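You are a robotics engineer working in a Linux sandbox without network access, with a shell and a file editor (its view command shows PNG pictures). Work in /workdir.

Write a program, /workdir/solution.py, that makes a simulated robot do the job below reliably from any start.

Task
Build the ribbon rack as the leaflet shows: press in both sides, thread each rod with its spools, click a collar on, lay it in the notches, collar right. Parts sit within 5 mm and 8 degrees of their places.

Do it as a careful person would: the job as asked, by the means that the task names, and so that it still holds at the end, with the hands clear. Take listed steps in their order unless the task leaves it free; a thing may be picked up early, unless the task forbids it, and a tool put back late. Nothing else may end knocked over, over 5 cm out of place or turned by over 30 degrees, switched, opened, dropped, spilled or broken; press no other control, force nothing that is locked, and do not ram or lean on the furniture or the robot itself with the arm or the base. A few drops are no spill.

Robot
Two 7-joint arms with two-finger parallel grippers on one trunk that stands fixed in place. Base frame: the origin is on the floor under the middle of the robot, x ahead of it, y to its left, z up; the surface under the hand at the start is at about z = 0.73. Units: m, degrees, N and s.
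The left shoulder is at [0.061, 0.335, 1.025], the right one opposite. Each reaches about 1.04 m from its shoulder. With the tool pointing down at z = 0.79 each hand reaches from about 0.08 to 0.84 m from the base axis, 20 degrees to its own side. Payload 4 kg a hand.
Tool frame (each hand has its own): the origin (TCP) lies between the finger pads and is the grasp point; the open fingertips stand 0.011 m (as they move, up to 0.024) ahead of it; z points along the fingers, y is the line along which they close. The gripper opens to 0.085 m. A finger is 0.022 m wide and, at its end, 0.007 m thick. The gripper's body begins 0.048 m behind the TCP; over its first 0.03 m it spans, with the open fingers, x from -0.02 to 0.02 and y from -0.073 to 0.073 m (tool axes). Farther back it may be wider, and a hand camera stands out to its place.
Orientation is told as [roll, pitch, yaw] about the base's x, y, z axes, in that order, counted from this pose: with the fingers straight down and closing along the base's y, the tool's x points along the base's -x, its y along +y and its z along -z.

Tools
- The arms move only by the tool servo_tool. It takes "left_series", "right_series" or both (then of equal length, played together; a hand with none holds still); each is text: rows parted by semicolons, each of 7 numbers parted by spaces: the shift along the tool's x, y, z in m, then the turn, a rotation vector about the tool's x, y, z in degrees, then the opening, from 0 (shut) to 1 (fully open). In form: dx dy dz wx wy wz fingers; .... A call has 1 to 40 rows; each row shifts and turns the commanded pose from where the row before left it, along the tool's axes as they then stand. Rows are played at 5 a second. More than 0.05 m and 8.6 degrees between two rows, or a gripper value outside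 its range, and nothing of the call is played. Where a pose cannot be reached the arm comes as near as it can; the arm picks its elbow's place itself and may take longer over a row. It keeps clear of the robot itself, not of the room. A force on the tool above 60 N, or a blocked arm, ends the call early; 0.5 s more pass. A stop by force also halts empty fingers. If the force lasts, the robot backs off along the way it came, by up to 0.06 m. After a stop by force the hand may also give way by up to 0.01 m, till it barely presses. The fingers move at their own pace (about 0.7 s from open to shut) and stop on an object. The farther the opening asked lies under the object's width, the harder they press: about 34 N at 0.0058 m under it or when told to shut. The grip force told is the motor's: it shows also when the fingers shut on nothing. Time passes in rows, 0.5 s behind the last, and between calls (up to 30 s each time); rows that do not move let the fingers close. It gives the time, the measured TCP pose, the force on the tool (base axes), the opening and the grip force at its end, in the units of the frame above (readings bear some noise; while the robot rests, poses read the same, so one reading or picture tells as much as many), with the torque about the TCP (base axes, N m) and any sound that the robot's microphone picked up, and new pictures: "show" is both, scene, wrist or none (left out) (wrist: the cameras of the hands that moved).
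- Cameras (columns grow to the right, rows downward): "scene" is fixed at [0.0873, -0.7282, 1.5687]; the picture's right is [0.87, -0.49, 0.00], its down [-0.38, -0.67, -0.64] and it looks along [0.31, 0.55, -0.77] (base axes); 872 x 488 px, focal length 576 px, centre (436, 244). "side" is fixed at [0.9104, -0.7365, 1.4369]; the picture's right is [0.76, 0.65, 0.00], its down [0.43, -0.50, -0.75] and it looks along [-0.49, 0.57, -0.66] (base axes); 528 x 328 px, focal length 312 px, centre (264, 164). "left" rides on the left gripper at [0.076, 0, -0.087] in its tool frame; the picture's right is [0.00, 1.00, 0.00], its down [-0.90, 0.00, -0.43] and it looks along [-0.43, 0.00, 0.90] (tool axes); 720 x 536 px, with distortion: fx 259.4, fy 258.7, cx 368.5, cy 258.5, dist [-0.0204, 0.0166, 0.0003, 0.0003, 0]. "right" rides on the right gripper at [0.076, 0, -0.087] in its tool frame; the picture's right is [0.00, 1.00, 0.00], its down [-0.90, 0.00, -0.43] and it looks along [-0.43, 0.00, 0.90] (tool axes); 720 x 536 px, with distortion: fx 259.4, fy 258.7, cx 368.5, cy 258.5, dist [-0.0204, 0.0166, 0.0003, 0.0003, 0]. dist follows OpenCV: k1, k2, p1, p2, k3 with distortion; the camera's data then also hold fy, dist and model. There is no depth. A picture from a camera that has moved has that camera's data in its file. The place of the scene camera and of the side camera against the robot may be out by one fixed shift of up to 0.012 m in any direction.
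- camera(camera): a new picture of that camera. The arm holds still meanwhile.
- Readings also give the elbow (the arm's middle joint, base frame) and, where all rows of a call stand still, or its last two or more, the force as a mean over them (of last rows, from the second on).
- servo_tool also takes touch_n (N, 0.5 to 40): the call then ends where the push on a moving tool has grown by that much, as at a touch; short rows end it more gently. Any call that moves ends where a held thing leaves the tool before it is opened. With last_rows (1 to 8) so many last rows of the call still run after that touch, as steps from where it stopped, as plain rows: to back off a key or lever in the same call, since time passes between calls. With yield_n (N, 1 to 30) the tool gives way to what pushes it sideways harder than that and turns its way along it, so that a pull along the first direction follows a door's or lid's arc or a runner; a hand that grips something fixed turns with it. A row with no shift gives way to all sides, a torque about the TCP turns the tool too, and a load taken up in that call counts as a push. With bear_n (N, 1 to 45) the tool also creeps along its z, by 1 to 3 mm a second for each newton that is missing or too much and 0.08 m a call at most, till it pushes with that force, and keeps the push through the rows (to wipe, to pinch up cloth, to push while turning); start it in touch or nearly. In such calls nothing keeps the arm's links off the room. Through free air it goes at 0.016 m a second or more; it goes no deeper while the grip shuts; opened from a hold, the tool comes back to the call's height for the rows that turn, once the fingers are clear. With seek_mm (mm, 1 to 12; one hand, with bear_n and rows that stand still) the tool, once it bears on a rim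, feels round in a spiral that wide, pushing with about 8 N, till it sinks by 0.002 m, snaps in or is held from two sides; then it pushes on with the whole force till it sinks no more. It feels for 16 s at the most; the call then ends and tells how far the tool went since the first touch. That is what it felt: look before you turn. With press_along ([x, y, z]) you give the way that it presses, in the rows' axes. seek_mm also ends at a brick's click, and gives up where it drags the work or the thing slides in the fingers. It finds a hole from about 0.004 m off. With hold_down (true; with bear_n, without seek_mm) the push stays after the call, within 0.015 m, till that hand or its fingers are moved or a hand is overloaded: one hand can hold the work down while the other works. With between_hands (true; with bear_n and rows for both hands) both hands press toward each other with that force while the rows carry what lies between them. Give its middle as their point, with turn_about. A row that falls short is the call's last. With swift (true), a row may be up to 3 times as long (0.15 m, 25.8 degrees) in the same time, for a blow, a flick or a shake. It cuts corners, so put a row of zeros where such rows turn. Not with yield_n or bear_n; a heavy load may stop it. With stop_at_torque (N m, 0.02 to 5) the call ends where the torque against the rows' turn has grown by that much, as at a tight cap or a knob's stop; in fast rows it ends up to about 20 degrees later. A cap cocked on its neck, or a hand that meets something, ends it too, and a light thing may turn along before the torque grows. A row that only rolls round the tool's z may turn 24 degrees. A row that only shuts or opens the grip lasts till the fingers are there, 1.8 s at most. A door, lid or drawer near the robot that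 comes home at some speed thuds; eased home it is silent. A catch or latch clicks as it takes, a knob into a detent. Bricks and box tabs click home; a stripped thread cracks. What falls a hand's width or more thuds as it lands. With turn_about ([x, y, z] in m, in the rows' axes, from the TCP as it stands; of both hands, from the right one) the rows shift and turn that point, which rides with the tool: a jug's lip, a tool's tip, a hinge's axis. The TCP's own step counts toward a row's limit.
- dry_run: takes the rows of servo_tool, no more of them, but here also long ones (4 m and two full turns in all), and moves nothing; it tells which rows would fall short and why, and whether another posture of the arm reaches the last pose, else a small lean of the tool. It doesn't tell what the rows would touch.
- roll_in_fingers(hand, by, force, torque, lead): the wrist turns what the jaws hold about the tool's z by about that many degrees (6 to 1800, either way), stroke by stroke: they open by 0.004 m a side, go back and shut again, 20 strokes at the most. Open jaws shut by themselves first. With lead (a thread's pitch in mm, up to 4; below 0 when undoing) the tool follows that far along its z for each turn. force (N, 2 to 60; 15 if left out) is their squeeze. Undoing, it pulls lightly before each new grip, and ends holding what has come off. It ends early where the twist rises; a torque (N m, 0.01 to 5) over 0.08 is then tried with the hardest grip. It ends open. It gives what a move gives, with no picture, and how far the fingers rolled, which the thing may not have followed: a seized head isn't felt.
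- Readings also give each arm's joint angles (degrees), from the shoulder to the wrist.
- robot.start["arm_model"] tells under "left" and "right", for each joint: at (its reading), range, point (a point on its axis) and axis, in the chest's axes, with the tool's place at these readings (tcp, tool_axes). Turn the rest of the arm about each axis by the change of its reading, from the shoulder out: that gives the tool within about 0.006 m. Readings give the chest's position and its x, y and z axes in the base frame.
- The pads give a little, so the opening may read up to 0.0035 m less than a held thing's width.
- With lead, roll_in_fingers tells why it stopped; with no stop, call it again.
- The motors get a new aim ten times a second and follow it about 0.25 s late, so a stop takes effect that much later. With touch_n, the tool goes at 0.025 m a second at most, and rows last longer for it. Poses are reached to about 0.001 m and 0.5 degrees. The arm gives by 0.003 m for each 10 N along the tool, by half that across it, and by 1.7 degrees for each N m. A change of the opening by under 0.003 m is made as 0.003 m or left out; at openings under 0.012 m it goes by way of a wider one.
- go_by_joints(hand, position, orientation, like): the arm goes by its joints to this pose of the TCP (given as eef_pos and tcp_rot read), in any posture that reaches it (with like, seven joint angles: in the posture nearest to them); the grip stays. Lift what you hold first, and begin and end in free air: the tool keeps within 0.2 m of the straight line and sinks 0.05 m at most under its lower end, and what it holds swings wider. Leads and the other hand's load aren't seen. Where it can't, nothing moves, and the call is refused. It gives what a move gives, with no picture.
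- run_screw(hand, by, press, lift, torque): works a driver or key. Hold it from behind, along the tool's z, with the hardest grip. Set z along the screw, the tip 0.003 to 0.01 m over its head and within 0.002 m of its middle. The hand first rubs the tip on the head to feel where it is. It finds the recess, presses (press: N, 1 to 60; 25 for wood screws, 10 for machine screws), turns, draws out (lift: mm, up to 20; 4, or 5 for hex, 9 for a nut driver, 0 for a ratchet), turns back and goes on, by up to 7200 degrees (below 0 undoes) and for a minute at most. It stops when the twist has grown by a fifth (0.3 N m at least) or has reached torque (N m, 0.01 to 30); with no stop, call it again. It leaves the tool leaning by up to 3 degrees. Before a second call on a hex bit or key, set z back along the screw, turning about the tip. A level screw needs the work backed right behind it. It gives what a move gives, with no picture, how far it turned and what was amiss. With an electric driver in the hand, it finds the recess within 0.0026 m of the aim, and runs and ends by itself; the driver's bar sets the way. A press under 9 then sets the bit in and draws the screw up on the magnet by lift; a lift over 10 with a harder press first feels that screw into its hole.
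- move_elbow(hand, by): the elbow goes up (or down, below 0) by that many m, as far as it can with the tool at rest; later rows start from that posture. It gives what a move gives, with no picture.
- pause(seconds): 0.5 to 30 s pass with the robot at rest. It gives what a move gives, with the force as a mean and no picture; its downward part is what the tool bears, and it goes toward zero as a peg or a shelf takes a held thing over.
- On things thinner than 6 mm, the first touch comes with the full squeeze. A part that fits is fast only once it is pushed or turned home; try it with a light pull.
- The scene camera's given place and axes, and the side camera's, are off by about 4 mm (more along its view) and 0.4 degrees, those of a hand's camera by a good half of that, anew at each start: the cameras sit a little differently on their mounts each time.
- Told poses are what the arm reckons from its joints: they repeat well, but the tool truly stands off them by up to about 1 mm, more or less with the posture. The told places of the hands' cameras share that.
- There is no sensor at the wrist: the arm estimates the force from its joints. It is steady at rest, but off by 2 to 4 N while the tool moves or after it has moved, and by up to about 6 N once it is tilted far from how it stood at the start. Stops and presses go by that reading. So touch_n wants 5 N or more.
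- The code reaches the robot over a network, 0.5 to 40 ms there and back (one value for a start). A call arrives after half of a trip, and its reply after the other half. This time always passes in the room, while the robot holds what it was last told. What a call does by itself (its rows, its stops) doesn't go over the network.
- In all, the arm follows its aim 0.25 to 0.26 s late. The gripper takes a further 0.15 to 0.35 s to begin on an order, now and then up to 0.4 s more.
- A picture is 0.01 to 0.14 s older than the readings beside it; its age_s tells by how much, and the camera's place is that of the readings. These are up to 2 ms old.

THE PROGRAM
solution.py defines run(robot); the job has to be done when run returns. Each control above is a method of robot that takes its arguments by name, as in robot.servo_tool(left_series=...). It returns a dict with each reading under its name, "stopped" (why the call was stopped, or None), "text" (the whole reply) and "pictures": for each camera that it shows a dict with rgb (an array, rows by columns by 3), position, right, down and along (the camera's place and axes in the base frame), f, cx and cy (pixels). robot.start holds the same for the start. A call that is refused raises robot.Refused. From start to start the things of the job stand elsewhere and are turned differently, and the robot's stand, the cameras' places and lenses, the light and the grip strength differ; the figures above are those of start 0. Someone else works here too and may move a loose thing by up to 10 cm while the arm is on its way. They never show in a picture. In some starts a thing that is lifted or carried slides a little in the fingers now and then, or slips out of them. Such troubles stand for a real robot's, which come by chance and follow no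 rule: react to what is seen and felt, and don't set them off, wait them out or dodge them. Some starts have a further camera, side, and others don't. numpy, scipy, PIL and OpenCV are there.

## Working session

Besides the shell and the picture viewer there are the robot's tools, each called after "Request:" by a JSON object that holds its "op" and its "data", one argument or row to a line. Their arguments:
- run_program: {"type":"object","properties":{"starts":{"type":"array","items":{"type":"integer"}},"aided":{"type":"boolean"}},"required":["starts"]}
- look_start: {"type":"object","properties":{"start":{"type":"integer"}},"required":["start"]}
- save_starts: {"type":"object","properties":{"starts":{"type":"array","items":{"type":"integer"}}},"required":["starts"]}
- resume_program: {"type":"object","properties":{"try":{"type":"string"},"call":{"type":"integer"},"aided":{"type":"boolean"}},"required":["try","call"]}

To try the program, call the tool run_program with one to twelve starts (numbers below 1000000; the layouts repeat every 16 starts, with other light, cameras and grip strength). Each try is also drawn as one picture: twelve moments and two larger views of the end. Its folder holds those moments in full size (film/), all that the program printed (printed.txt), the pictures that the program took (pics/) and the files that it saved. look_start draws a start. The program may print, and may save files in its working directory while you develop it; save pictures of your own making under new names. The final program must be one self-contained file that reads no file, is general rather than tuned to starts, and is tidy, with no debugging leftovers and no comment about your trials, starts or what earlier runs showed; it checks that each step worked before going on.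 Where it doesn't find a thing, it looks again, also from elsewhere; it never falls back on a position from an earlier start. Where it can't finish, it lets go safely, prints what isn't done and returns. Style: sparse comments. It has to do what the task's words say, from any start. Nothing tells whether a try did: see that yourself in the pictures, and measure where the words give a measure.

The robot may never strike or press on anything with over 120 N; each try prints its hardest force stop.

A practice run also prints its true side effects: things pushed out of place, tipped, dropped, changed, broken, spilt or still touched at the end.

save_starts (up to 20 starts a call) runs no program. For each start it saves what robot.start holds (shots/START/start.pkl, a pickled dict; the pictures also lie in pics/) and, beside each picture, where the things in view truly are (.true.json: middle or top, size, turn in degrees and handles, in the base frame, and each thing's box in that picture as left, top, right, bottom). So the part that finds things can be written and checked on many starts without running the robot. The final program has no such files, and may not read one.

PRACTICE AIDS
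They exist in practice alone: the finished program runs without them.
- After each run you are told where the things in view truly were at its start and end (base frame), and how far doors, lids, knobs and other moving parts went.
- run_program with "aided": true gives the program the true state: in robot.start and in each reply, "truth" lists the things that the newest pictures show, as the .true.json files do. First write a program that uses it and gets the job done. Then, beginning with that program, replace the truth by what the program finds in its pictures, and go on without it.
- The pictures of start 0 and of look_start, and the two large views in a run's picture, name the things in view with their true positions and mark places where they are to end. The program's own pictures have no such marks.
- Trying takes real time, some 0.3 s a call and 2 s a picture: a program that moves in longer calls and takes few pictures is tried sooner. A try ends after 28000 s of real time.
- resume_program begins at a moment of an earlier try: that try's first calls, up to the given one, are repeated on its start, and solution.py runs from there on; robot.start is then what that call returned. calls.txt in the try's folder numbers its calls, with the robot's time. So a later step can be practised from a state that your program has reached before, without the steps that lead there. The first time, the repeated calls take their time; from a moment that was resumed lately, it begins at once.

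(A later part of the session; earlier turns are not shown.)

```bash
cd /workdir; cat src/30_vision.py
```

```text
# ---------------------------------------------------------------- pictures

def sample(image, uv):
    flat = uv.reshape(-1, 2).astype(np.float32)
    padded = np.resize(flat, (len(flat) // 256 + 1, 256, 2))
    values = cv2.remap(image, padded, None, cv2.INTER_LINEAR, borderMode=cv2.BORDER_REPLICATE)
    return values.reshape(-1, *image.shape[2:])[:len(flat)].reshape(uv.shape[:-1] + image.shape[2:])


def vivid(colours):
    return colours + 2.5 * (colours - colours.mean(-1, keepdims=True))


def grain(image):
    """For each pixel the doubled direction of the edge there: of length 1 on a clear edge, 0 on a plain face."""
    gx, gy = (cv2.Sobel(image, cv2.CV_32F, 1 - i, i, scale=1 / 8) for i in (0, 1))
    xx, yy, xy = (np.sum(a * b, -1) for a, b in ((gx, gx), (gy, gy), (gx, gy)))
    return np.stack([xx - yy, 2 * xy], -1) / (xx + yy + 40)[..., None]


def doubled(normals):
    return np.stack([normals[..., 0] ** 2 - normals[..., 1] ** 2, 2 * normals[..., 0] * normals[..., 1]], -1)


class Shot:
    """A picture from a hand's camera. Its own mount takes up the error of the arm's reckoning in that posture."""
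    MOUNT_SPREAD = 0.7, 0.2

    def __init__(self, picture, arm):
        self.arm, self.gap, self.mat_colour = arm, round(arm.gap / MM), None
        self.told, self.mount = camera_pose(picture), HERE
        self.tool = self.told @ arm.lens.inv
        self.focal = vec(picture["f"], picture.get("fy", picture["f"]))
        self.middle = vec(picture["cx"], picture["cy"])
        self.dist = np.array(picture.get("dist", np.zeros(5)), float)
        rgb = picture["rgb"].astype(np.float32)
        self.size, self.burnt = vec(rgb.shape[1], rgb.shape[0]), np.float32(rgb.max(2) > 247)
        self.image = cv2.GaussianBlur(rgb, (0, 0), 0.7) * np.float32(150 / max(np.median(rgb[:len(rgb) // 2]), 40))

    @property
    def pose(self):
        return self.told @ self.arm.mount @ self.mount

    def grain(self):
        return grain(vivid(self.image))

    def hand(self):
        return [solid.at(self.tool) for solid in hand_solids(self.gap)[:15]]

    def unhidden(self):
        """1 for the pixels that look past the hand."""
        width, height = self.size.astype(int)
        uv = np.mgrid[3:height:6, 3:width:6][::-1].transpose(1, 2, 0)
        rays = np.c_[((uv - self.middle) / self.focal).reshape(-1, 2), np.ones(uv.size // 2)]
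        hidden = np.any([solid.hides(self.pose.p, self.pose @ rays, 3 * MM) for solid in self.hand], axis=0)
        mask = cv2.resize(np.float32(~hidden).reshape(uv.shape[:2]), (width, height))
        mask[[0, 1, -2, -1]] = mask[:, [0, 1, -2, -1]] = 0
        return mask

    def sight(self, parts, masked=()):
        """For each pixel how far ahead the view is free of these parts; 0 on the hand and on the masked solids."""
        sight = np.full_like(self.unhidden, 9)
        beads = np.vstack([np.c_[part.pose @ part.beads[:, :3], part.beads[:, 3]] for part in parts])
        depths, uv = self.pose.local(beads[:, :3])[:, 2], np.int32(np.round(self.project(beads[:, :3])))
        for i in np.argsort(-depths)[:np.sum(depths > 0.04)]:
            cv2.circle(sight, uv[i], int(1 + beads[i, 3] * self.focal[0] / depths[i]), depths[i] + 0.01, -1)
        for beads in map(Solid.beads, masked):
            cv2.fillConvexPoly(sight, cv2.convexHull(np.int32(np.round(self.project(beads[beads[:, 3] == 0, :3])))), 0)
        return sight * (self.unhidden > 0.5)

    def read(self, image, points):
        """The layers of the image at these points, and which of the points its last layer has in sight."""
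        values = sample(image, self.project(points))
        return values[..., :-1], values[..., -1] > np.abs((points - self.pose.p) @ self.pose.axis)

    def project(self, points):
        q = self.pose.local(points)
        x, y = (np.clip(q[..., i] / np.maximum(q[..., 2], 1e-4), -3, 3) for i in (0, 1))
        k1, k2, p1, p2, k3 = self.dist
        r = x * x + y * y
        gain = 1 + r * (k1 + r * (k2 + r * k3))
        bent = [x * gain + 2 * p1 * x * y + p2 * (r + 2 * x * x), y * gain + p1 * (r + 2 * y * y) + 2 * p2 * x * y]
        return np.stack(bent, -1) * self.focal + self.middle

    def colours(self, points):
        """The colours at far points, and which of them the hand does not hide."""
        uv = self.project(points)
        return sample(self.image, uv), sample(self.unhidden, uv) > 0.9

    def sees(self, points, solids):
        uv = self.project(points)
        seen = np.all((uv > 4) & (uv < self.size - 5), axis=1)
        if seen.any():
            eye, middle = self.pose.p, points[seen].mean(0)
            spread, way = norm(points[seen] - middle).max(), unit(middle - eye)
            for solid in self.hand + solids:
                if norm(np.cross(solid.pose.p - eye, way)) < spread + norm(solid.half) + 3 * MM:
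                    seen &= ~solid.hides(eye, points, (1.5 if solid in self.hand else -0.3) * MM)
        return seen

    def trace(self, part, solids):
        """The part's visible outline: points, their pixels, and the outline's normals in the picture."""
        points, tangents = part.outline(self.pose.p)
        seen = isinstance(part, Pads) | self.sees(points, solids)
        points, tangents = points[seen], tangents[seen]
        uv = self.project(points)
        return points, uv, unit(self.project(points + 1e-4 * tangents) - uv)[:, ::-1] * [1, -1]

    def agreement(self, uv, normals):
        return np.sum(sample(self.grain, uv) * doubled(normals), -1)

    def best_slide(self, uv, normals, limit):
        span = np.arange(-round(limit), round(limit) + 1)
        slides = np.array(list(itertools.product(span, span)), float)
        every = 1 + len(uv) // 120
        uv, normals = uv[::every] + slides[:, None], normals[::every]
        contrast = np.sqrt(norm(vivid(sample(self.image, uv + normals) - sample(self.image, uv - normals))))
        score = (self.agreement(uv, normals) * np.minimum(contrast, 8)).mean(1)
        return slides[np.argmax(score * (1 - 0.15 * (norm(slides) / max(limit, 1)) ** 2))]

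    def nearest_edges(self, uv, normals, reach):
        """Along each normal: the offset of the best edge within reach, and a weight for it."""
        offsets = np.arange(-reach - 1, reach + 1.01, 0.5)
        across = uv[:, None] + offsets[:, None] * normals[:, None]
        profile = sum(sample(self.image, across + k * normals[:, None, ::-1] * [1, -1]) for k in (-1, 0, 1)) / 3
        slope, offsets = norm(vivid(profile[:, 2:] - profile[:, :-2])), offsets[1:-1]
        peaks = (slope[:, 1:-1] >= slope[:, :-2]) & (slope[:, 1:-1] > slope[:, 2:])
        aligned = np.maximum(self.agreement(across[:, 2:-2], normals[:, None]), 0)
        score = peaks * aligned * np.sqrt(slope[:, 1:-1]) * np.exp(-(offsets[1:-1] / reach) ** 2)
        rows, best = np.arange(len(uv)), score.argmax(1)
        a, b, c = (slope[rows, best + k] for k in range(3))
        fine = np.clip(0.25 * (a - c) / np.minimum(a - 2 * b + c, -1e-6), -0.25, 0.25)
        return offsets[best + 1] + fine, (score.max(1) > 0) * aligned[rows, best] ** 2


class Guess:
    """What is known of a part's pose beforehand: its spread in mm and degrees, along these axes."""

    def __init__(self, part, shift, spin, axes=np.eye(3), pivot=None, shots=None):
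        self.part, self.pose, self.shots = part, part.pose, shots
        self.pivot = part.pose.local(part.centre if pivot is None else pivot)
        spreads = (np.ones(3) * shift * MM, np.radians(np.ones(3) * spin))
        self.weights = np.zeros((6, 6))
        for i, spread in zip((0, 3), spreads):
            self.weights[i:i + 3, i:i + 3] = axes @ np.diag(spread ** -2.0) @ axes.T

    def strayed(self):
        now, then = self.part.pose, self.pose
        return np.r_[now @ self.pivot - then @ self.pivot, turn_of(now.R @ then.R.T)]

    def nudge(self, twist):
        pivot, spin = self.part.pose @ self.pivot, turn(twist[3:])
        self.part.pose = Pose(pivot + twist[:3] + spin @ (self.part.pose.p - pivot), spin @ self.part.pose.R)


def adjust(guesses, shots, scenery, slide=0.0, reaches=(3, 2, 1.5), calibrate=()):
    """Moves the parts, and the mounts of the arms and shots to calibrate, till the outlines lie on the pictures' edges.
    Returns for each part the share of its visible outline that does, and how many points of it are visible."""
    size = 6 * (len(guesses) + len(calibrate))
    for round_, reach in enumerate(reaches):
        matches, tally = [], np.zeros((len(guesses), 2))
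        for i, guess in enumerate(guesses):
            others = [solid for part in scenery if part is not guess.part for solid in part.solids]
            for shot in guess.shots or shots:
                points, uv, normals = shot.trace(guess.part, others)
                if len(points) < 8:
                    continue
                if slide and round_ == 0:
                    pixels = slide * shot.focal[0] / norm(points[0] - shot.pose.p)
                    uv = uv + shot.best_slide(uv, normals, min(30, pixels))
                offsets, weights = shot.nearest_edges(uv, normals, reach)
                tally[i] += np.sum(np.sqrt(weights) * (np.abs(offsets) < 1.2)), len(points)
                found = uv + offsets[:, None] * normals
                matches.append((i, shot, guess.part.pose.local(points), found, normals, weights))
        for step in range(4):
            H, b = np.zeros((size, size)), np.zeros(size)
            for i, shot, local, found, normals, weights in matches:
                points = guesses[i].part.pose @ local
                uv = shot.project(points + 1e-5 * np.eye(4, 3)[:, None])
                miss = np.sum((found - uv[3]) * normals, 1)
                pull = np.sum((uv[:3] - uv[3]) * normals, 2).T / 1e-5
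                J = np.zeros((len(points), size))
                J[:, 6 * i:6 * i + 6] = np.c_[pull, np.cross(points - guesses[i].part.pose @ guesses[i].pivot, pull)]
                for j, camera in enumerate(calibrate, len(guesses)):
                    if camera in (shot, shot.arm):
                        eye = shot.pose
                        J[:, 6 * j:6 * j + 6] = -np.c_[pull @ eye.R, np.cross(points - eye.p, pull) @ eye.R]
                scale = reach / 3 if step or round_ else 30
                weights = weights / (1 + (miss / scale) ** 2)
                H, b = H + J.T @ (J * weights[:, None]), b + J.T @ (weights * miss)
            for i, guess in enumerate(guesses):
                H[6 * i:6 * i + 6, 6 * i:6 * i + 6] += guess.weights
                b[6 * i:6 * i + 6] -= guess.weights @ guess.strayed()
            for j, camera in enumerate(calibrate, len(guesses)):
                firmness = np.repeat(camera.MOUNT_SPREAD * vec(MM, np.pi / 180), 3) ** -2
                H[6 * j:6 * j + 6, 6 * j:6 * j + 6] += np.diag(firmness)
                b[6 * j:6 * j + 6] -= firmness * HERE.twist_to(camera.mount)
            twists = np.linalg.solve(H, b).reshape(-1, 6)
            for guess, twist in zip(guesses, twists):
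                guess.nudge(twist)
            for camera, twist in zip(calibrate, twists[len(guesses):]):
                camera.mount = camera.mount @ HERE.nudged(twist)
    return tally[:, 0] / np.maximum(tally[:, 1], 1), tally[:, 1]


def calibrate_on_pads(arm, shots):
    """Finds where the camera sits on the hand from its view of the open fingers."""
    fits = []
    for shot in shots:
        pads = Pads(shot.tool)
        support = adjust([Guess(pads, 5, 0.001)], [shot], [], 7 * MM, (6, 4, 3, 2))[0][0]
        fits.append((support, (shot.tool.p - pads.pose.p) @ shot.pose.R))
    best = max(support for support, _ in fits)
    arm.mount = arm.mount @ Pose(np.median([shift for support, shift in fits if support > 0.85 * best], axis=0))


def best_shift(parts, shots, scenery, shifts):
    """Of these shifts, the one that lays the parts' outlines best on the pictures' edges, and how well."""
    total, count = np.zeros(len(shifts)), 20
    for part, shot in itertools.product(parts, shots):
        solids = [solid for other in scenery if other is not part for solid in other.solids]
        points, _, normals = shot.trace(part, solids)
        if len(points):
            total += shot.agreement(shot.project(points + shifts[:, None]), normals).sum(1)
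            count += len(points)
    return total.max() / count, shifts[total.argmax()]


class Chart:
    """The edges that several pictures show on level planes over a stretch of the table."""
    CELL = 1.5 * MM

    def __init__(self, shots, low, high):
        self.shots, self.levels = shots, {}
        self.points = grid(*(np.arange(a, b, self.CELL) for a, b in zip(low[:2], high)), [0])[:, :, 0]

    def level(self, height):
        if height not in self.levels:
            total, count = 0, 0.5
            for shot in self.shots:
                colours, seen = shot.colours(self.points + height * MM * UP)
                total, count = total + grain(colours) * seen[..., None], count + seen[..., None]
            self.levels[height] = np.float32(total / count)
        return self.levels[height]

    def match(self, points, tangents):
        cells, heights = np.round(points[:, :2] / self.CELL).astype(int), np.round(points[:, 2] / MM / 2) * 2
        middle, total = np.abs(cells).max(), 0
        for height in set(heights):
            here, kernel = heights == height, np.zeros((2 * middle + 1, 2 * middle + 1, 2), np.float32)
            np.add.at(kernel, tuple((cells[here] + middle).T), -doubled(tangents[here, 1::-1]) / len(cells))
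            for i in (0, 1):
                total += cv2.filter2D(self.level(height)[..., i], -1, kernel[..., i], borderType=cv2.BORDER_CONSTANT)
        return total

    def candidates(self, part, floor, attitude, count):
        """The best places, as (score, pose), for the part resting on the floor in one of its attitudes."""
        rest, yaws = part.rests[attitude]
        part = copy.copy(part)
        part.pose = rest.shifted(floor * UP)
        points, tangents = part.outline(10 * UP)
        top = np.abs(tangents[:, 2]) < 0.4
        for solid in part.solids:
            top &= ~solid.hides(10 * UP, points + MM * UP, 0.3 * MM)
        spins = [about(UP, yaw) for yaw in yaws]
        scores = np.array([self.match(points[top] @ spin.T, tangents[top] @ spin.T) for spin in spins])
        best, found = scores.max(0), []
        for _ in range(count):
            cell = np.unravel_index(best.argmax(), best.shape)
            found.append((best[cell], Pose(self.points[cell], spins[scores[:, cell[0], cell[1]].argmax()]) @ part.pose))
            best[norm(self.points - self.points[cell]) < 22 * MM] = -1
        return found


class Silhouette:
    """Rates poses of a part by the colours that its probes fall on in several pictures."""

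    def __init__(self, part, shots, likeness, sights):
        points, colours, weights = zip(*part.probes)
        names = sorted(set(colours))
        self.part, self.shots, self.sights, self.random = part, shots, sights, np.random.default_rng(0)
        self.points, self.weights = mm(*points) - part.CENTRE, np.array(weights)
        self.layers = [names.index(colour) for colour in colours]
        self.maps = [np.dstack([cv2.GaussianBlur(likeness(shot, name), (0, 0), 1.5) for name in names] + [sight])
                     for shot, sight in zip(shots, sights)]

    def rate(self, centres, axes):
        total, count = 0, 10
        for shot, image in zip(self.shots, self.maps):
            along, toward = axes[..., 2], unit(shot.pose.p - centres)
            if isinstance(self.part, Ring):
                along = along * np.sign(np.sum(along * toward, -1, keepdims=True))
            if not isinstance(self.part, Side):
                sideways = unit(np.cross(along, toward))
                axes = np.stack([np.cross(sideways, along), sideways, along], -1)
            values, seen = shot.read(image, centres[:, None] + self.points @ axes.transpose(0, 2, 1))
            likeness = values[:, np.arange(len(self.points)), self.layers]
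            if isinstance(self.part, Side):
                seen = seen * np.sum(axes[..., 1] * toward, -1, keepdims=True) ** 2
            total = total + ((likeness - (self.weights < 0)) * seen) @ self.weights
            count = count + seen @ np.abs(self.weights)
        return total / count

    def scatter(self, cloud, solids):
        """The best of many random poses about the cloud's points and outside the solids, no two of them alike."""
        if not len(cloud):
            return []
        centres = self.random.choice(cloud, 15000) + self.random.normal(size=(15000, 3)) * 8 * MM
        axes = Rotation.from_quat(self.random.normal(size=(15000, 4))).as_matrix()
        scores, poses = in_batches(self.rate, 1000, centres, axes), []
        scores -= np.any([solid.distance(centres) < 3 * MM for solid in solids], axis=0)
        for _ in range(16):
            best = scores.argmax()
            poses.append(Pose(centres[best], axes[best]) @ Pose(-self.part.CENTRE))
            near = norm(centres - centres[best]) < 0.03
            scores -= near * (0.03 + (angle(axes[..., 2], axes[best, :, 2]) < 30))
        return poses

    def climb(self, pose):
        """The best score and pose that random steps from this pose lead to."""
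        centre, R = pose @ self.part.CENTRE, pose.R
        for spread in mm(12, 9, 6, 4, 3, 2, 1.5, 1):
            steps = spread * self.random.normal(size=(3, 150, 3)) * self.random.random((3, 150, 1))
            steps[:, 0] = 0
            centres = centre + steps[0] + 3 * steps[1, :, :1] * R[:, 2] * isinstance(self.part, Rod)
            axes = Rotation.from_rotvec(steps[2] / min(np.abs(self.points).max(), 0.08)).as_matrix() @ R
            scores = self.rate(centres, axes)
            centre, R = centres[scores.argmax()], axes[scores.argmax()]
        return scores.max(), Pose(centre, R) @ Pose(-self.part.CENTRE)

    def fits(self, poses, least=0.6):
        """The good poses to be found from these, the best first."""
        return [pose for score, pose in sorted(map(self.climb, poses), key=lambda fit: -fit[0]) if score > least]


def stretches(cloud, count):
    """The middles and directions of straight stretches, as long as a rod, that the cloud fills best."""
    random, found = np.random.default_rng(0), []
    while len(found) < count and len(cloud) > 15:
        some = cloud[random.permutation(len(cloud))[:1500]]
        first, second = np.nonzero(np.abs(norm(some[:150, None] - some) - 0.07) < 0.04)
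        pairs = random.permutation(len(first))[:600]
        if not len(pairs):
            break
        middles, axes = (some[first[pairs]] + some[second[pairs]]) / 2, unit(some[first[pairs]] - some[second[pairs]])
        along = np.einsum("ijk,ik->ij", some - middles[:, None], axes)
        aside = np.sqrt(np.abs(norm(some - middles[:, None]) ** 2 - along ** 2)) + (np.abs(along) > 0.08)
        near, beside = aside < 4 * MM, np.abs(aside - 16 * MM) < 4 * MM
        filled = lambda a, keep: len(set(np.round(a[keep] / (6 * MM))))
        best = np.argmax([filled(a, keep) - 0.7 * filled(a, shun) for a, keep, shun in zip(along, near, beside)])
        middle, axis = middles[best] + axes[best] * np.median(along[best, near[best]]), axes[best]
        found.append((middle, axis))
        cloud = cloud[(norm(np.cross(cloud - middle, axis)) > 9 * MM) | (norm(cloud - middle) > 0.08)]
    return found
```

```bash
cd /workdir; cat src/50_plan.py; cat dev/off.py; cat dev/debug.py
```

```text
# ---------------------------------------------------------------- choosing grasps and ways

Grip = collections.namedtuple("Grip", "cost tool width depths")
Plan = collections.namedtuple("Plan", "cost arm part tool width opening goal direct", defaults=[False])
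NO_PLAN = Plan(np.inf, None, None, None, 0, 0, None)
PLAY = 4 * MM
PADS = Pose(mm(0, 0, 12))


def cheapest(plans):
    return min([NO_PLAN, *plans], key=lambda plan: plan.cost)


def tight_gap(width):
    """The opening that gives the full squeeze; the fingers do not snap shut on a wide load that slips."""
    return width - 8 * MM if width > 20 * MM else 0


def slack_gap(part, width):
    """The opening at which the fingers let go."""
    return width + (5 * MM if isinstance(part, Rod) and part.fastened else 2 * PLAY)


def face_grips():
    return [Grip(tilt / 30 + reverse, Pose(mm(22, 0, 70), leaning(180, tilt, not reverse)), 10 * MM, mm(6))
            for tilt in (0, 8, 16, 24) for reverse in (False, True)]


def edge_grips():
    """For a fallen side: across its high step, to stand it up; from top to bottom or by a tab, just to move it."""
    holds = [(abs(tilt - 45) / 50, Side.HIGH_STEP, z, tilt, 0, 61)
             for tilt, z in ((45, 87), (45, 90), (30, 86), (30, 89), (60, 90), (60, 93), (72, 94))]
    holds += [(0.3, -18, 45.5, 90, 90, 71), (1, -89, 37.5, 90, 90, 55), (3, 49.75, -3.5, 90, 0, 49.5)]
    depths = mm(*range(12, 24))
    return [Grip(cost, Pose(mm(x, 0, z), leaning(face, tilt, on_top) @ about(UP, roll)), width * MM, depths)
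            for cost, x, z, tilt, roll, width in holds for face in (90, 270) for on_top in (False, True)]


def grips(part):
    """Ways to hold the part: the tool in its frame, and how far its axis may lie ahead of the TCP."""
    def grip(cost, height, tilt, camera_on_top, width, *depths):
        return Grip(cost, Pose(mm(0, 0, height), leaning(180, tilt, camera_on_top)), width * MM, mm(*depths))

    if isinstance(part, Side):
        return face_grips() if part.upright else edge_grips()
    if isinstance(part, Spool):
        return [grip(abs(tilt - 38) / 40, 7, tilt, True, 50, *range(4, 15)) for tilt in (38, 30, 46, 58, 70)]
    if isinstance(part, Collar):
        return [grip(abs(tilt - 15) / 40, 6, tilt, True, 30, *range(6, 19)) for tilt in (15, 5, 25, 35, 50, 65)]
    if part.fastened:
        # By an end spool where there is room, so that the pads do not clamp two loose spools against each other.
        usual = [grip(cost + abs(tilt - 60) / 30 + (depth - 12) / 10, height, tilt, on_top, 50, depth, 16)
                 for cost, height, on_top in ((0, 32, False), (0, 108, False), (0.3, 108, True), (1.3, 32, True))
                 for tilt in (52, 60, 70, 80, 88) for depth in (12, 16)]
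        holds = [(3 + 2 * (40 < height < 100), height, tilt, 50)
                 for height in (32, 108, 54, 70, 86) for tilt in (55, 72, 90, 108, 125)]
        holds += [(5, 126, tilt, 30) for tilt in (35, 43, 50, 70)]
        holds += [(5, 14, tilt, 34) for tilt in (110, 130, 140, 150)]
        return usual + [grip(cost, height, tilt, on_top, width, 16, 18, 20) for cost, height, tilt, width in holds
                        for on_top in (False, True) if angle(part.pose.axis, UP) > 10]
    shaft = itertools.product((42, 52, 64, 76, 88, 102, 116, 132), (40, 55, 70, 82, 100))
    flange = itertools.product([22], (55, 70, 85, 100, 115))
    tip = itertools.product((134, 139), (0, 20, 40, 65, 90) if part.rings else ())
    return [grip(abs(height - 70) / 100 + abs(tilt - 55) / 100 + on_top * 0.3, height, tilt, on_top,
                 2 * Rod.radius_at(height), 8, 12, 15, 17, 19, 20, 21, 21.7)
            for height, tilt in [*shaft, *flange, *tip, (4, 96), (6, 110), (8, 125)] for on_top in (False, True)]


def rolled(part, pose):
    """The poses that look the same as this one for the part."""
    if isinstance(part, Side):
        return [pose]
    level = np.degrees(np.arctan2(pose.R[2, 1], pose.R[2, 0])) if abs(pose.axis[2]) < 0.98 else 0
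    return [pose @ spun(UP, level + roll) for roll in range(0, 360, 6 if isinstance(part, Rod) else 10)]


def centred(part, hold, grasp):
    """The part's pose in the tool frame once the fingers have squared it and drawn the grasp point to their middle."""
    if isinstance(part, Side):
        across = np.abs(hold.R[1]).argmax()
        pivot = hold.local(PADS.p)
        pivot[across] = grasp[across]
        pivot, spin = hold @ pivot, swing(hold.R[:, across], LEFT * np.sign(hold.R[1, across]))
    else:
        pivot, spin = hold @ (hold.local(PADS.p) * UP), swing(hold.axis, hold.axis * [1, 0, 1])
    return Pose(pivot * [1, 0, 1] + spin @ (hold.p - pivot), spin @ hold.R)


def way_in(tool):
    """The most upward direction along which the open fingers pass what lies between them."""
    return unit(UP - tool.R[2, 1] * tool.R[:, 1])


def rate(scene, arm, tools, gaps, obstacles, rise):
    """The cost of working at each tool pose, coming from above; endless where it cannot be done."""
    strain = np.maximum(arm.strain(tools), arm.strain([tool.shifted(rise * UP) for tool in tools]) - 0.15)
    slopes = np.array([tool.R[2] for tool in tools])
    costs = np.where((strain < 0.9) & (slopes[:, 2] < -0.02), strain ** 2 + 0.6 * np.abs(slopes[:, 1]), np.inf)
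    able = np.flatnonzero(np.isfinite(costs))
    if len(able):
        beads = np.vstack([hand_beads(round(gap / MM)) for gap in gaps])
        poses = [tools[i].shifted(rise * by) for i in able for by in (0 * UP, 0.3 * UP, UP, 0.6 * way_in(tools[i]))]
        room = clearance(poses, beads, obstacles, 14 * MM).reshape(-1, 4).min(1)
        over_table = clearance(poses[::4], beads, [TABLE.at(scene.kit)]) > 0.5 * MM
        costs[able] += np.where(over_table & (room > 0.5 * MM), 2.5 * (1 - room / (14 * MM)) ** 3, np.inf)
    for failed in arm.shunned:
        costs += [0.7 * (norm(tool.twist_to(failed) * [1, 1, 1, 0.1, 0.1, 0.1]) < 0.05) for tool in tools]
    return costs


def plan_release(scene, arm, part, start, hold, width, goals):
    """The best (cost, tool pose, goal's index) to let go of the part at one of the goals, given as (cost, pose)."""
    best, obstacles = (np.inf, None, None), scene.obstacles(part)
    for index, (cost, goal) in enumerate(goals):
        if cost < best[0]:
            tools = [pose @ hold.inv for pose in rolled(part, goal)]
            costs = cost + rate(scene, arm, tools, [slack_gap(part, width)], obstacles, 0.05) + arm.effort(start, tools)
            if costs.min() < best[0]:
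                best = costs.min(), tools[costs.argmin()], index
    return best


def deepest(tools, grip, floor, part):
    """The tool poses drawn back as far as the hand needs to clear the floor and the rest of the part."""
    beads = hand_beads(round(grip.width / MM))
    poses = [tool.advanced(-depth) for tool in tools for depth in grip.depths]
    fits = clearance(poses, beads[beads[:, 2] > 12 * MM], floor, 3 * MM).reshape(len(tools), -1) > 1.5 * MM
    fits &= clearance(poses[:len(grip.depths)], hand_beads(round((grip.width + 2 * PLAY) / MM)), part.solids) > 2 * MM
    return [tool.advanced(-grip.depths[fit.argmax()]) for tool, fit in zip(tools, fits) if fit.any()]


def plan_grasp(scene, arm, part, goals):
    """The best grasp from which the part can be brought to a goal."""
    ways = [part.pose]
    if isinstance(part, Ring):
        ways = [way for way in (part.pose, part.pose @ spun(AHEAD, 180)) if way.axis[2] > -0.5]
    best, obstacles = NO_PLAN, scene.obstacles(part)
    floor = [TABLE.at(scene.kit)] + (scene.base.solids[:1] if isinstance(part, Ring) else obstacles)
    for grip, way in itertools.product(sorted(grips(part), key=lambda grip: grip.cost), ways):
        tools = [pose @ grip.tool for pose in rolled(part, way)] if grip.cost < best.cost else []
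        steepest = 0.6 if grip.cost < 3 else 0.72
        tools = [tool for tool in tools if abs(tool.R[2, 1]) < steepest and tool.axis[2] < -0.02]
        tools = tools and deepest(tools, grip, floor, part)
        for cost, opening in ((grip.cost, grip.width + 4 * PLAY), (grip.cost + 0.4, grip.width + 2 * PLAY)):
            if not tools:
                break
            opening = min(opening, FULL_GAP)
            shallow = np.maximum(norm(np.array([tool.p for tool in tools]) - way @ grip.tool.p) - 16 * MM, 0)
            costs = cost + 80 * shallow + rate(scene, arm, tools, [opening, grip.width], obstacles, 0.06)
            if costs.min() < best.cost:
                tool = tools[costs.argmin()]
                further, _, chosen = plan_release(scene, arm, part, tool, tool.inv @ way, grip.width, goals)
                if costs.min() + further < best.cost:
                    best = Plan(costs.min() + further, arm, part, tool, grip.width, opening, goals[chosen][1])
    return best


def slides(scene, part):
    """The shifts that the part has room for along its floor; a rod only lengthwise, since it would roll."""
    ways = circle(1, 0, 8)[0] @ scene.kit.R.T
    if isinstance(part, Rod):
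        ways = np.outer([1, -1], unit(part.pose.axis * [1, 1, 0]))
    obstacles = scene.obstacles(part) + [solid.at(scene.kit) for solid in BRINKS]
    for way in ways:
        shifts = np.outer(np.arange(0, 0.125, 0.005), way)
        room = clearance([part.pose.shifted(shift) for shift in shifts], part.beads, obstacles)
        free = shifts[np.minimum.accumulate(room) > min(room[0], 0) - 1.5 * MM]
        yield from free[3:][::-5]


def plan_push(scene, arm, part, slide):
    """The best (cost, tool pose) from which the shut fingers can push the part along."""
    tips = hand_beads(0)[hand_beads(0)[:, 2] > 8 * MM]
    top = np.max((part.pose @ part.beads[:, :3])[:, 2] + part.beads[:, 3])
    tools = []
    for azimuth, tilt, roll in itertools.product(range(0, 360, 30), (0, 15, 30), (0, 90, 180, 270)):
        tool = Pose([*part.centre[:2], top - 6 * MM], leaning(azimuth, tilt) @ about(UP, roll))
        tool = tool.advanced(-fingertip(0) - 4 * MM * tilt / 30)
        nearing = [tool.shifted(-back * unit(slide)) for back in np.arange(0.13, 0, -2 * MM)]
        tools.append(nearing[np.argmax(clearance(nearing, tips, part.solids, 2 * MM) < 2 * MM) - 1])
    costs = sum(rate(scene, arm, [tool.shifted(share * slide) for tool in tools], [0], scene.obstacles(part), 0.05)
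                for share in (0, 0.5, 1))
    return costs.min(), tools[costs.argmin()]


def free_spots(scene, part, count):
    """Goals with much room round them: on the mat or, for a side, on the base."""
    rest, yaws = part.rests[0]
    floors = [(scene.kit, np.arange(-140, 130, 15), np.arange(-430, 390, 15))]
    if isinstance(part, Side):
        floors.append((scene.base.pose, np.arange(-15, 31, 15), np.arange(-45, 46, 15)))
    poses, room = [], []
    for floor, xs, ys in floors:
        obstacles = scene.obstacles(part) + [solid.at(scene.kit) for solid in BRINKS]
        obstacles = [solid for solid in obstacles if floor is scene.kit or solid.distance(floor @ mm(0, 0, -5)) > 0]
        here = [floor @ Pose(mm(x, y, 0), about(UP, yaw)) @ rest for x in xs for y in ys for yaw in yaws]
        poses, room = poses + here, np.r_[room, clearance(here, part.beads, obstacles, 0.05)]
    centres, axes = np.array([pose @ part.CENTRE for pose in poses]), np.array([pose.axis for pose in poses])
    costs = 10 * (0.05 - room) + 2 * np.maximum(1 - room / 0.012, 0) + 100 * (room < 2 * MM)
    ranks, spots = costs + 0.2 * norm(centres - scene.kit.p), []
    for _ in range(count):
        best = ranks.argmin()
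        spots.append((costs[best], poses[best]))
        ranks += 3 * np.maximum(1 - norm(centres - centres[best]) / 0.06, 0) * (angle(axes, axes[best]) < 80)
    return spots


def way_out(arm, obstacles, rise):
    """The lift, straight or a little aslant, that leaves most room for the hand and its load."""
    slants = np.vstack([np.zeros(3), circle(8 * MM, 0, 8)[0]])
    poses = [arm.pose.shifted(slant * min(1, lift / 0.016) + lift * UP)
             for slant in slants for lift in mm(8, 16, 25, 35, 50)]
    room = clearance(poses, arm.beads(), obstacles, 3 * MM).reshape(len(slants), -1)
    socketed = clearance([arm.pose], arm.beads(), obstacles)[0] < -4 * MM
    slant = slants[0 if socketed else np.argmax(room.min(1) + room.mean(1) - 0.15 * norm(slants))]
    return [arm.pose.shifted(slant + lift * UP) for lift in (0.016, rise)]


def route(arm, goal, bulge, beads, obstacles):
    """The way to the goal, as low as the things in between allow: straight, or bulging as the joints would go.
    Midway the tool comes upright if that spares the arm."""
    start, margin = arm.pose, 18 * MM
    turning = np.abs(arm.postures([goal])[0] - arm.joints)[4:].max()
    count = 3 + int(max(norm(goal.p - start.p) / 0.025, turning / 8))
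    path = [Pose(p + bulge * (pose.p - p) * [1, 1, 0], pose.R)
            for p, pose in zip(np.linspace(start.p, goal.p, count), arm.sweep(goal, count))]
    arch = np.sin(np.linspace(0, np.pi, count))
    righting = [np.r_[0, 0, 0, share * turn_of(swing(pose.axis, -UP))] for pose, share in zip(path, arch)]
    paths = [[pose.nudged(upright * twist) for pose, twist in zip(path, righting)] for upright in (0, 0.5, 1)]
    path = min(paths, key=lambda path: max(arm.strain(path).max(), 0.9))
    lifts = np.arange(0, 0.32, 0.015)
    lifted = [arm.drawn_in(pose.shifted(lift * UP)) for pose in path for lift in lifts]
    blocked = clearance(lifted, beads, obstacles, margin).reshape(count, -1) < margin
    heights = np.array([pose.p[2] for pose in path]) + (blocked * (lifts + 0.015)).max(1)
    heights = ndimage.maximum_filter1d(heights, 3) if blocked.any() else heights
    heights = np.minimum(np.maximum.accumulate(heights), np.maximum.accumulate(heights[::-1])[::-1])
    return [arm.drawn_in(pose.shifted((height - pose.p[2]) * UP)) for pose, height in zip(path, heights)] + [goal]


def viewpoint(arm, eye, target, obstacles):
    """A tool pose that brings the camera to the eye, or near it, looking at the target."""
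    options = []
    for pull, aim, roll in itertools.product((0, 0.04, 0.08, 0.14), (-0.18, 0, -0.36), range(0, 360, 15)):
        at = eye + pull * unit((arm.shoulder - eye) * [1, 1, 0])
        R = swing(-UP, target - at) @ about(UP, roll) @ TOOL_DOWN @ swing(vec(aim, 0, 1), UP)
        cost = 8 * pull + abs(aim + 0.18) + 0.1 * norm(turn_of(R @ arm.pose.R.T)) + 0.1 * norm(turn_of(R @ TOOL_DOWN))
        options.append((cost, Pose(at - R @ CAMERA_ON_TOOL, R)))
    costs, tools = zip(*options)
    strain = arm.strain(tools)
    tight = clearance(tools, hand_beads(85), obstacles) < 0.025
    return tools[np.argmin(costs + strain ** 2 + 10 * (strain > 0.85) + 100 * tight)]
import sys,glob,time,pickle; sys.path.insert(0,'/workdir')
from lib0 import tile,save
for _f in sorted(glob.glob('/workdir/src/*.py')): exec(compile(open(_f).read(),_f,'exec'))
np.set_printoptions(precision=2,suppress=True,linewidth=170)
SURV=sorted(glob.glob('/workdir/runs/00[89]_start*/survey.pkl'),key=lambda f:int(f.split('start')[1].split('/')[0])%16)
def survey(i):
    D=pickle.load(open(SURV[i],'rb'))
    class R: start=dict(D['start'],pictures={})
    from lib0 import load
    n=int(SURV[i].split('start')[1].split('/')[0]); R.start['pictures']=load(n)['pictures']
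    A={h:Arm(R,h) for h in('left','right')}; S=[]
    for s in D['shots']:
        A[s['hand']].reading=s['read']; S.append(Shot(s['pic'],A[s['hand']]))
    b=np.array([t for t in D['truth'] if 'side' in t['name']][0]['centre'])+[-.004,.125,0]; b[2]=.757
    return A,S,D['truth'],b
def draw(shot,parts,scenery=None,k=2,crop=None):
    im=cv2.resize(np.clip(shot.image,0,255).astype(np.uint8),None,fx=k,fy=k,interpolation=cv2.INTER_CUBIC)
    for p in parts:
        P,uv,n=shot.trace(p,[s for q in (scenery or parts) if q is not p for s in q.solids])
        for u in uv: cv2.circle(im,tuple(np.round((u+.5)*k-.5).astype(int)),0 if k<2 else 1,(0,255,255),-1)
    if crop is not None:
        c,r=crop; u=((shot.project(np.array(c))+.5)*k).astype(int); im=cv2.copyMakeBorder(im,2000,2000,2000,2000,0); u=np.clip(u,-1000,2500)+2000
        im=im[u[1]-r:u[1]+r,u[0]-r:u[0]+r]
    return im
def _rebuild(x, memo):
    if isinstance(x, list): return [_rebuild(v, memo) for v in x]
    if isinstance(x, dict) and "__class__" in x:
        if id(x) not in memo:
            memo[id(x)] = o = object.__new__(globals()[x["__class__"]])
            o.__dict__.update({k: _rebuild(v, memo) for k, v in x.items() if k != "__class__"})
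        return memo[id(x)]
    if isinstance(x, dict): return {k: _rebuild(v, memo) for k, v in x.items()}
    return x
_ARMS = {}
def shot_of(run, n):
    """(shot, scene) as they were when picture n of that run was taken"""
    run = sorted(glob.glob('/workdir/runs/%s' % run))[-1]
    if run not in _ARMS:
        st = pickle.load(open(run + '/start.pkl', 'rb'))
        class R: start = st
        _ARMS[run] = {h: Arm(R, h) for h in ('left', 'right')}
    s = pickle.load(open(run + '/s%03d.pkl' % n, 'rb')); a = _ARMS[run][s['hand']]; a.reading = s['read']
    W, a.held, a.hold, a.mount, a.width = _rebuild(pickle.loads(s['state']), {})
    W.__dict__.setdefault("rails", [Rails(W.kit @ Pose(mm(3.75, y, 9))) for y in (-125, -175)] if W.kit else [])
    shot = Shot(s['pic'], a); a.bias = np.zeros(6); a.bias = a.pose.twist_to(shot.tool)
    return shot, W
def show(run, ns, name='v/x.png', k=2, r=None, cols=2, raw=False, gain=1.0):
    ims = []
    for n in ns:
        s, W = shot_of(run, n); s.image = s.image * gain
        if s.arm.held: s.arm.held.pose = s.tool @ s.arm.hold
        crop = (s.tool.advanced(0.02).p, r) if r else None
        if raw: ims.append(draw(s, [], k=k, crop=crop))
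        ims.append(draw(s, W.parts, k=k, crop=crop))
    save('/workdir/' + name, tile(ims, cols))


# ---- development logging
import pickle, time, traceback, copy
np.set_printoptions(precision=1, suppress=True, linewidth=200)
_LOG = open("log.txt", "w")
_B = [None]
_N = [0]
def _now():
    return max(a.reading["time_s"] for a in _B[0].arms.values()) if _B[0] else 0
def LOG(*a):
    print("%6.1f" % _now(), *a, file=_LOG, flush=True)
def _kit(p):
    return (_B[0].scene.kit.local(p) * 1e3) if _B[0].scene.kit else p * 1e3
def _att(t):
    back = -t.axis
    return "az%d tilt%d cam%+.1f" % (np.degrees(np.arctan2(back[1], back[0])) % 360, angle(back, UP), t.R[2, 0])
def _wrap(cls, name):
    def deco(f):
        old = getattr(cls, name)
        setattr(cls, name, lambda self, *a, **k: f(old, self, *a, **k))
    return deco
@_wrap(Hands, "__init__")
def _(old, self, robot):
    old(self, robot); _B[0] = self
    pickle.dump({k: (v if k != "pictures" else {n: {a: b for a, b in p.items() if a != "rgb"} for n, p in v.items()}) for k, v in robot.start.items()}, open("start.pkl", "wb"))
@_wrap(Hands, "shoot")
def _(old, self, arm):
    p = self.robot.camera(camera=arm.name)["pictures"][arm.name]
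    s = Shot(p, arm); s.n = _N[0]; _N[0] += 1; arm.bias += arm.pose.twist_to(s.tool)
    pickle.dump(dict(hand=arm.name, pic=p, read={k: v for k, v in arm.reading.items() if k not in ("pictures", "truth")},
                     state=pickle.dumps(_plain((self.scene, arm.held, arm.hold, arm.mount, arm.width)))), open("s%03d.pkl" % s.n, "wb"))
    LOG("  shot", s.n, arm.name, "bias", arm.bias[:3] * 1e3, "j", arm.joints.round())
    return s
def _plain(x, memo=None):
    memo = {} if memo is None else memo
    if isinstance(x, (list, tuple)): return [_plain(v, memo) for v in x]
    if isinstance(x, dict): return {k: _plain(v, memo) for k, v in x.items()}
    if isinstance(x, (Part, Pose, Scene)):
        if id(x) not in memo:
            memo[id(x)] = d = {"__class__": type(x).__name__}
            d.update({k: _plain(v, memo) for k, v in vars(x).items()})
        return memo[id(x)]
    return x
@_wrap(Arm, "note")
def _(old, self, r):
    out = old(self, r)
    h = [t for t in r["text"].splitlines() if t.startswith("heard")]
    _LAST.append("%s F%s g%.1f" % (_kit(self.pose.p), self.force, self.gap * 1e3))
    if out or h or _VERBOSE[0]: LOG("    ", self.name, _kit(self.pose.p), "F", self.force, "gap %.1f" % (self.gap * 1e3), out or "", *h)
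    return out
_VERBOSE = [0]
_REV = [0]
@_wrap(Scene, "review")
def _(old, self, shots):
    k = len(_ADJ); known = [p for p in self.movable if p.pose]; old(self, shots); LOG("  review", *_ADJ[k:], "lost", *[p for p in known if not p.pose])
@_wrap(Arm, "swing_to")
def _(old, self, t):
    LOG("  SWING", self.name, self.joints.round(), self.postures([t])[0].round()); r = old(self, t)
    if r: LOG("  swing:", r[:400])
    return r
@_wrap(Arm, "reaches")
def _(old, self, path):
    robot = self.robot
    class P:
        def dry_run(_, **k):
            r = robot.dry_run(**k)
            if "would fall short" in r["text"]: LOG("  dry:", r["text"][:600].replace("\n", " | "), "of", len(list(k.values())[0].split(";")))
            return r
    self.robot = P()
    try: return old(self, path)
    finally: self.robot = robot
@_wrap(Scene, "fit")
def _(old, self, part, shots, *a, **k):
    p0 = part.centre; r = old(self, part, shots, *a, **k)
    if len(shots) < 2 or _REV[0]: LOG("  fit", part, _ADJ[-1], "moved", (part.centre - p0) * 1e3, "tilt %.1f" % angle(part.pose.axis, UP))
    return r
@_wrap(Hands, "measure")
def _(old, self, arm, target):
    h0 = arm.hold
    try: return old(self, arm, target)
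    finally:
        if arm.held:
            c = h0.local(PADS.p); d = h0.twist_to(arm.hold)
            LOG("  measure", _att(arm.pose), "hold", (arm.hold @ c - PADS.p) * 1e3, np.degrees(d[3:]), "gap %.1f" % (arm.gap * 1e3), "supports", *_ADJ[-7:])
_ADJ = []
_adjust = adjust
def adjust(*a, **k):
    r = _adjust(*a, **k); _ADJ.append("%d/%d" % (r[0][0] * 100, r[1][0])); return r
@_wrap(Hands, "take")
def _(old, self, p):
    if p.arm: LOG("  TAKE", p.part, _kit(p.part.centre), "%.2f" % p.cost, p.arm.name, _att(p.tool), "in part", p.part.pose.local(p.tool.p) * 1e3, "open %d" % (p.opening * 1e3))
    try: return old(self, p)
    except Trouble:
        if p.arm: LOG("  take failed:", _LAST[-6:])
        raise
_LAST = []
@_wrap(Scene, "search")
def _(old, self, shots):
    before = self.missing; old(self, shots)
    if len(before) < 10: LOG("  search", *["%s %s" % (p, p.pose and (_kit(p.centre), p.pose.axis.round(2))) for p in before])
    else: LOG("  search missing", *self.missing, "| rods", *[(_kit(p.pose.p), _kit(p.tip)) for p in self.rods if p.pose])
for _name in ("lower", "press"):
    @_wrap(Hands, _name)
    def _(old, self, arm, *a, _name=_name, **k):
        _VERBOSE[0] = 1
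        try: r = old(self, arm, *a, **k)
        finally: _VERBOSE[0] = 0
        LOG("  " + _name, r); return r
for _name in [n for n, f in vars(Builder).items() if callable(f) and n not in ("__init__", "step", "left_to_do", "work", "backlog", "listen")] + ["put_away"]:
    @_wrap(Builder, _name)
    def _(old, self, *a, _name=_name, **k):
        LOG(_name.upper(), *[x if not isinstance(x, list) else len(x) for x in a])
        try: return old(self, *a, **k)
        except (Trouble, self.robot.Refused) as e: LOG("TROUBLE", _name, e); _TR.append("%d:%s" % (_now(), e)); raise
_TR = []
@_wrap(Builder, "step")
def _(old, self):
    try: return old(self)
    except Trouble: raise
    except Exception as e: LOG("BUG", traceback.format_exc()); _TR.append("BUG %r" % e); raise
_run = run
def run(robot):
    try: _run(robot)
    except Exception: LOG(traceback.format_exc()); print(traceback.format_exc()[-400:])
    print("OK" if _B[0].checked else "FAIL", _TR)
    LOG("END", [str(p) for p in _B[0].scene.missing], "cpu %.0f" % time.process_time())
```

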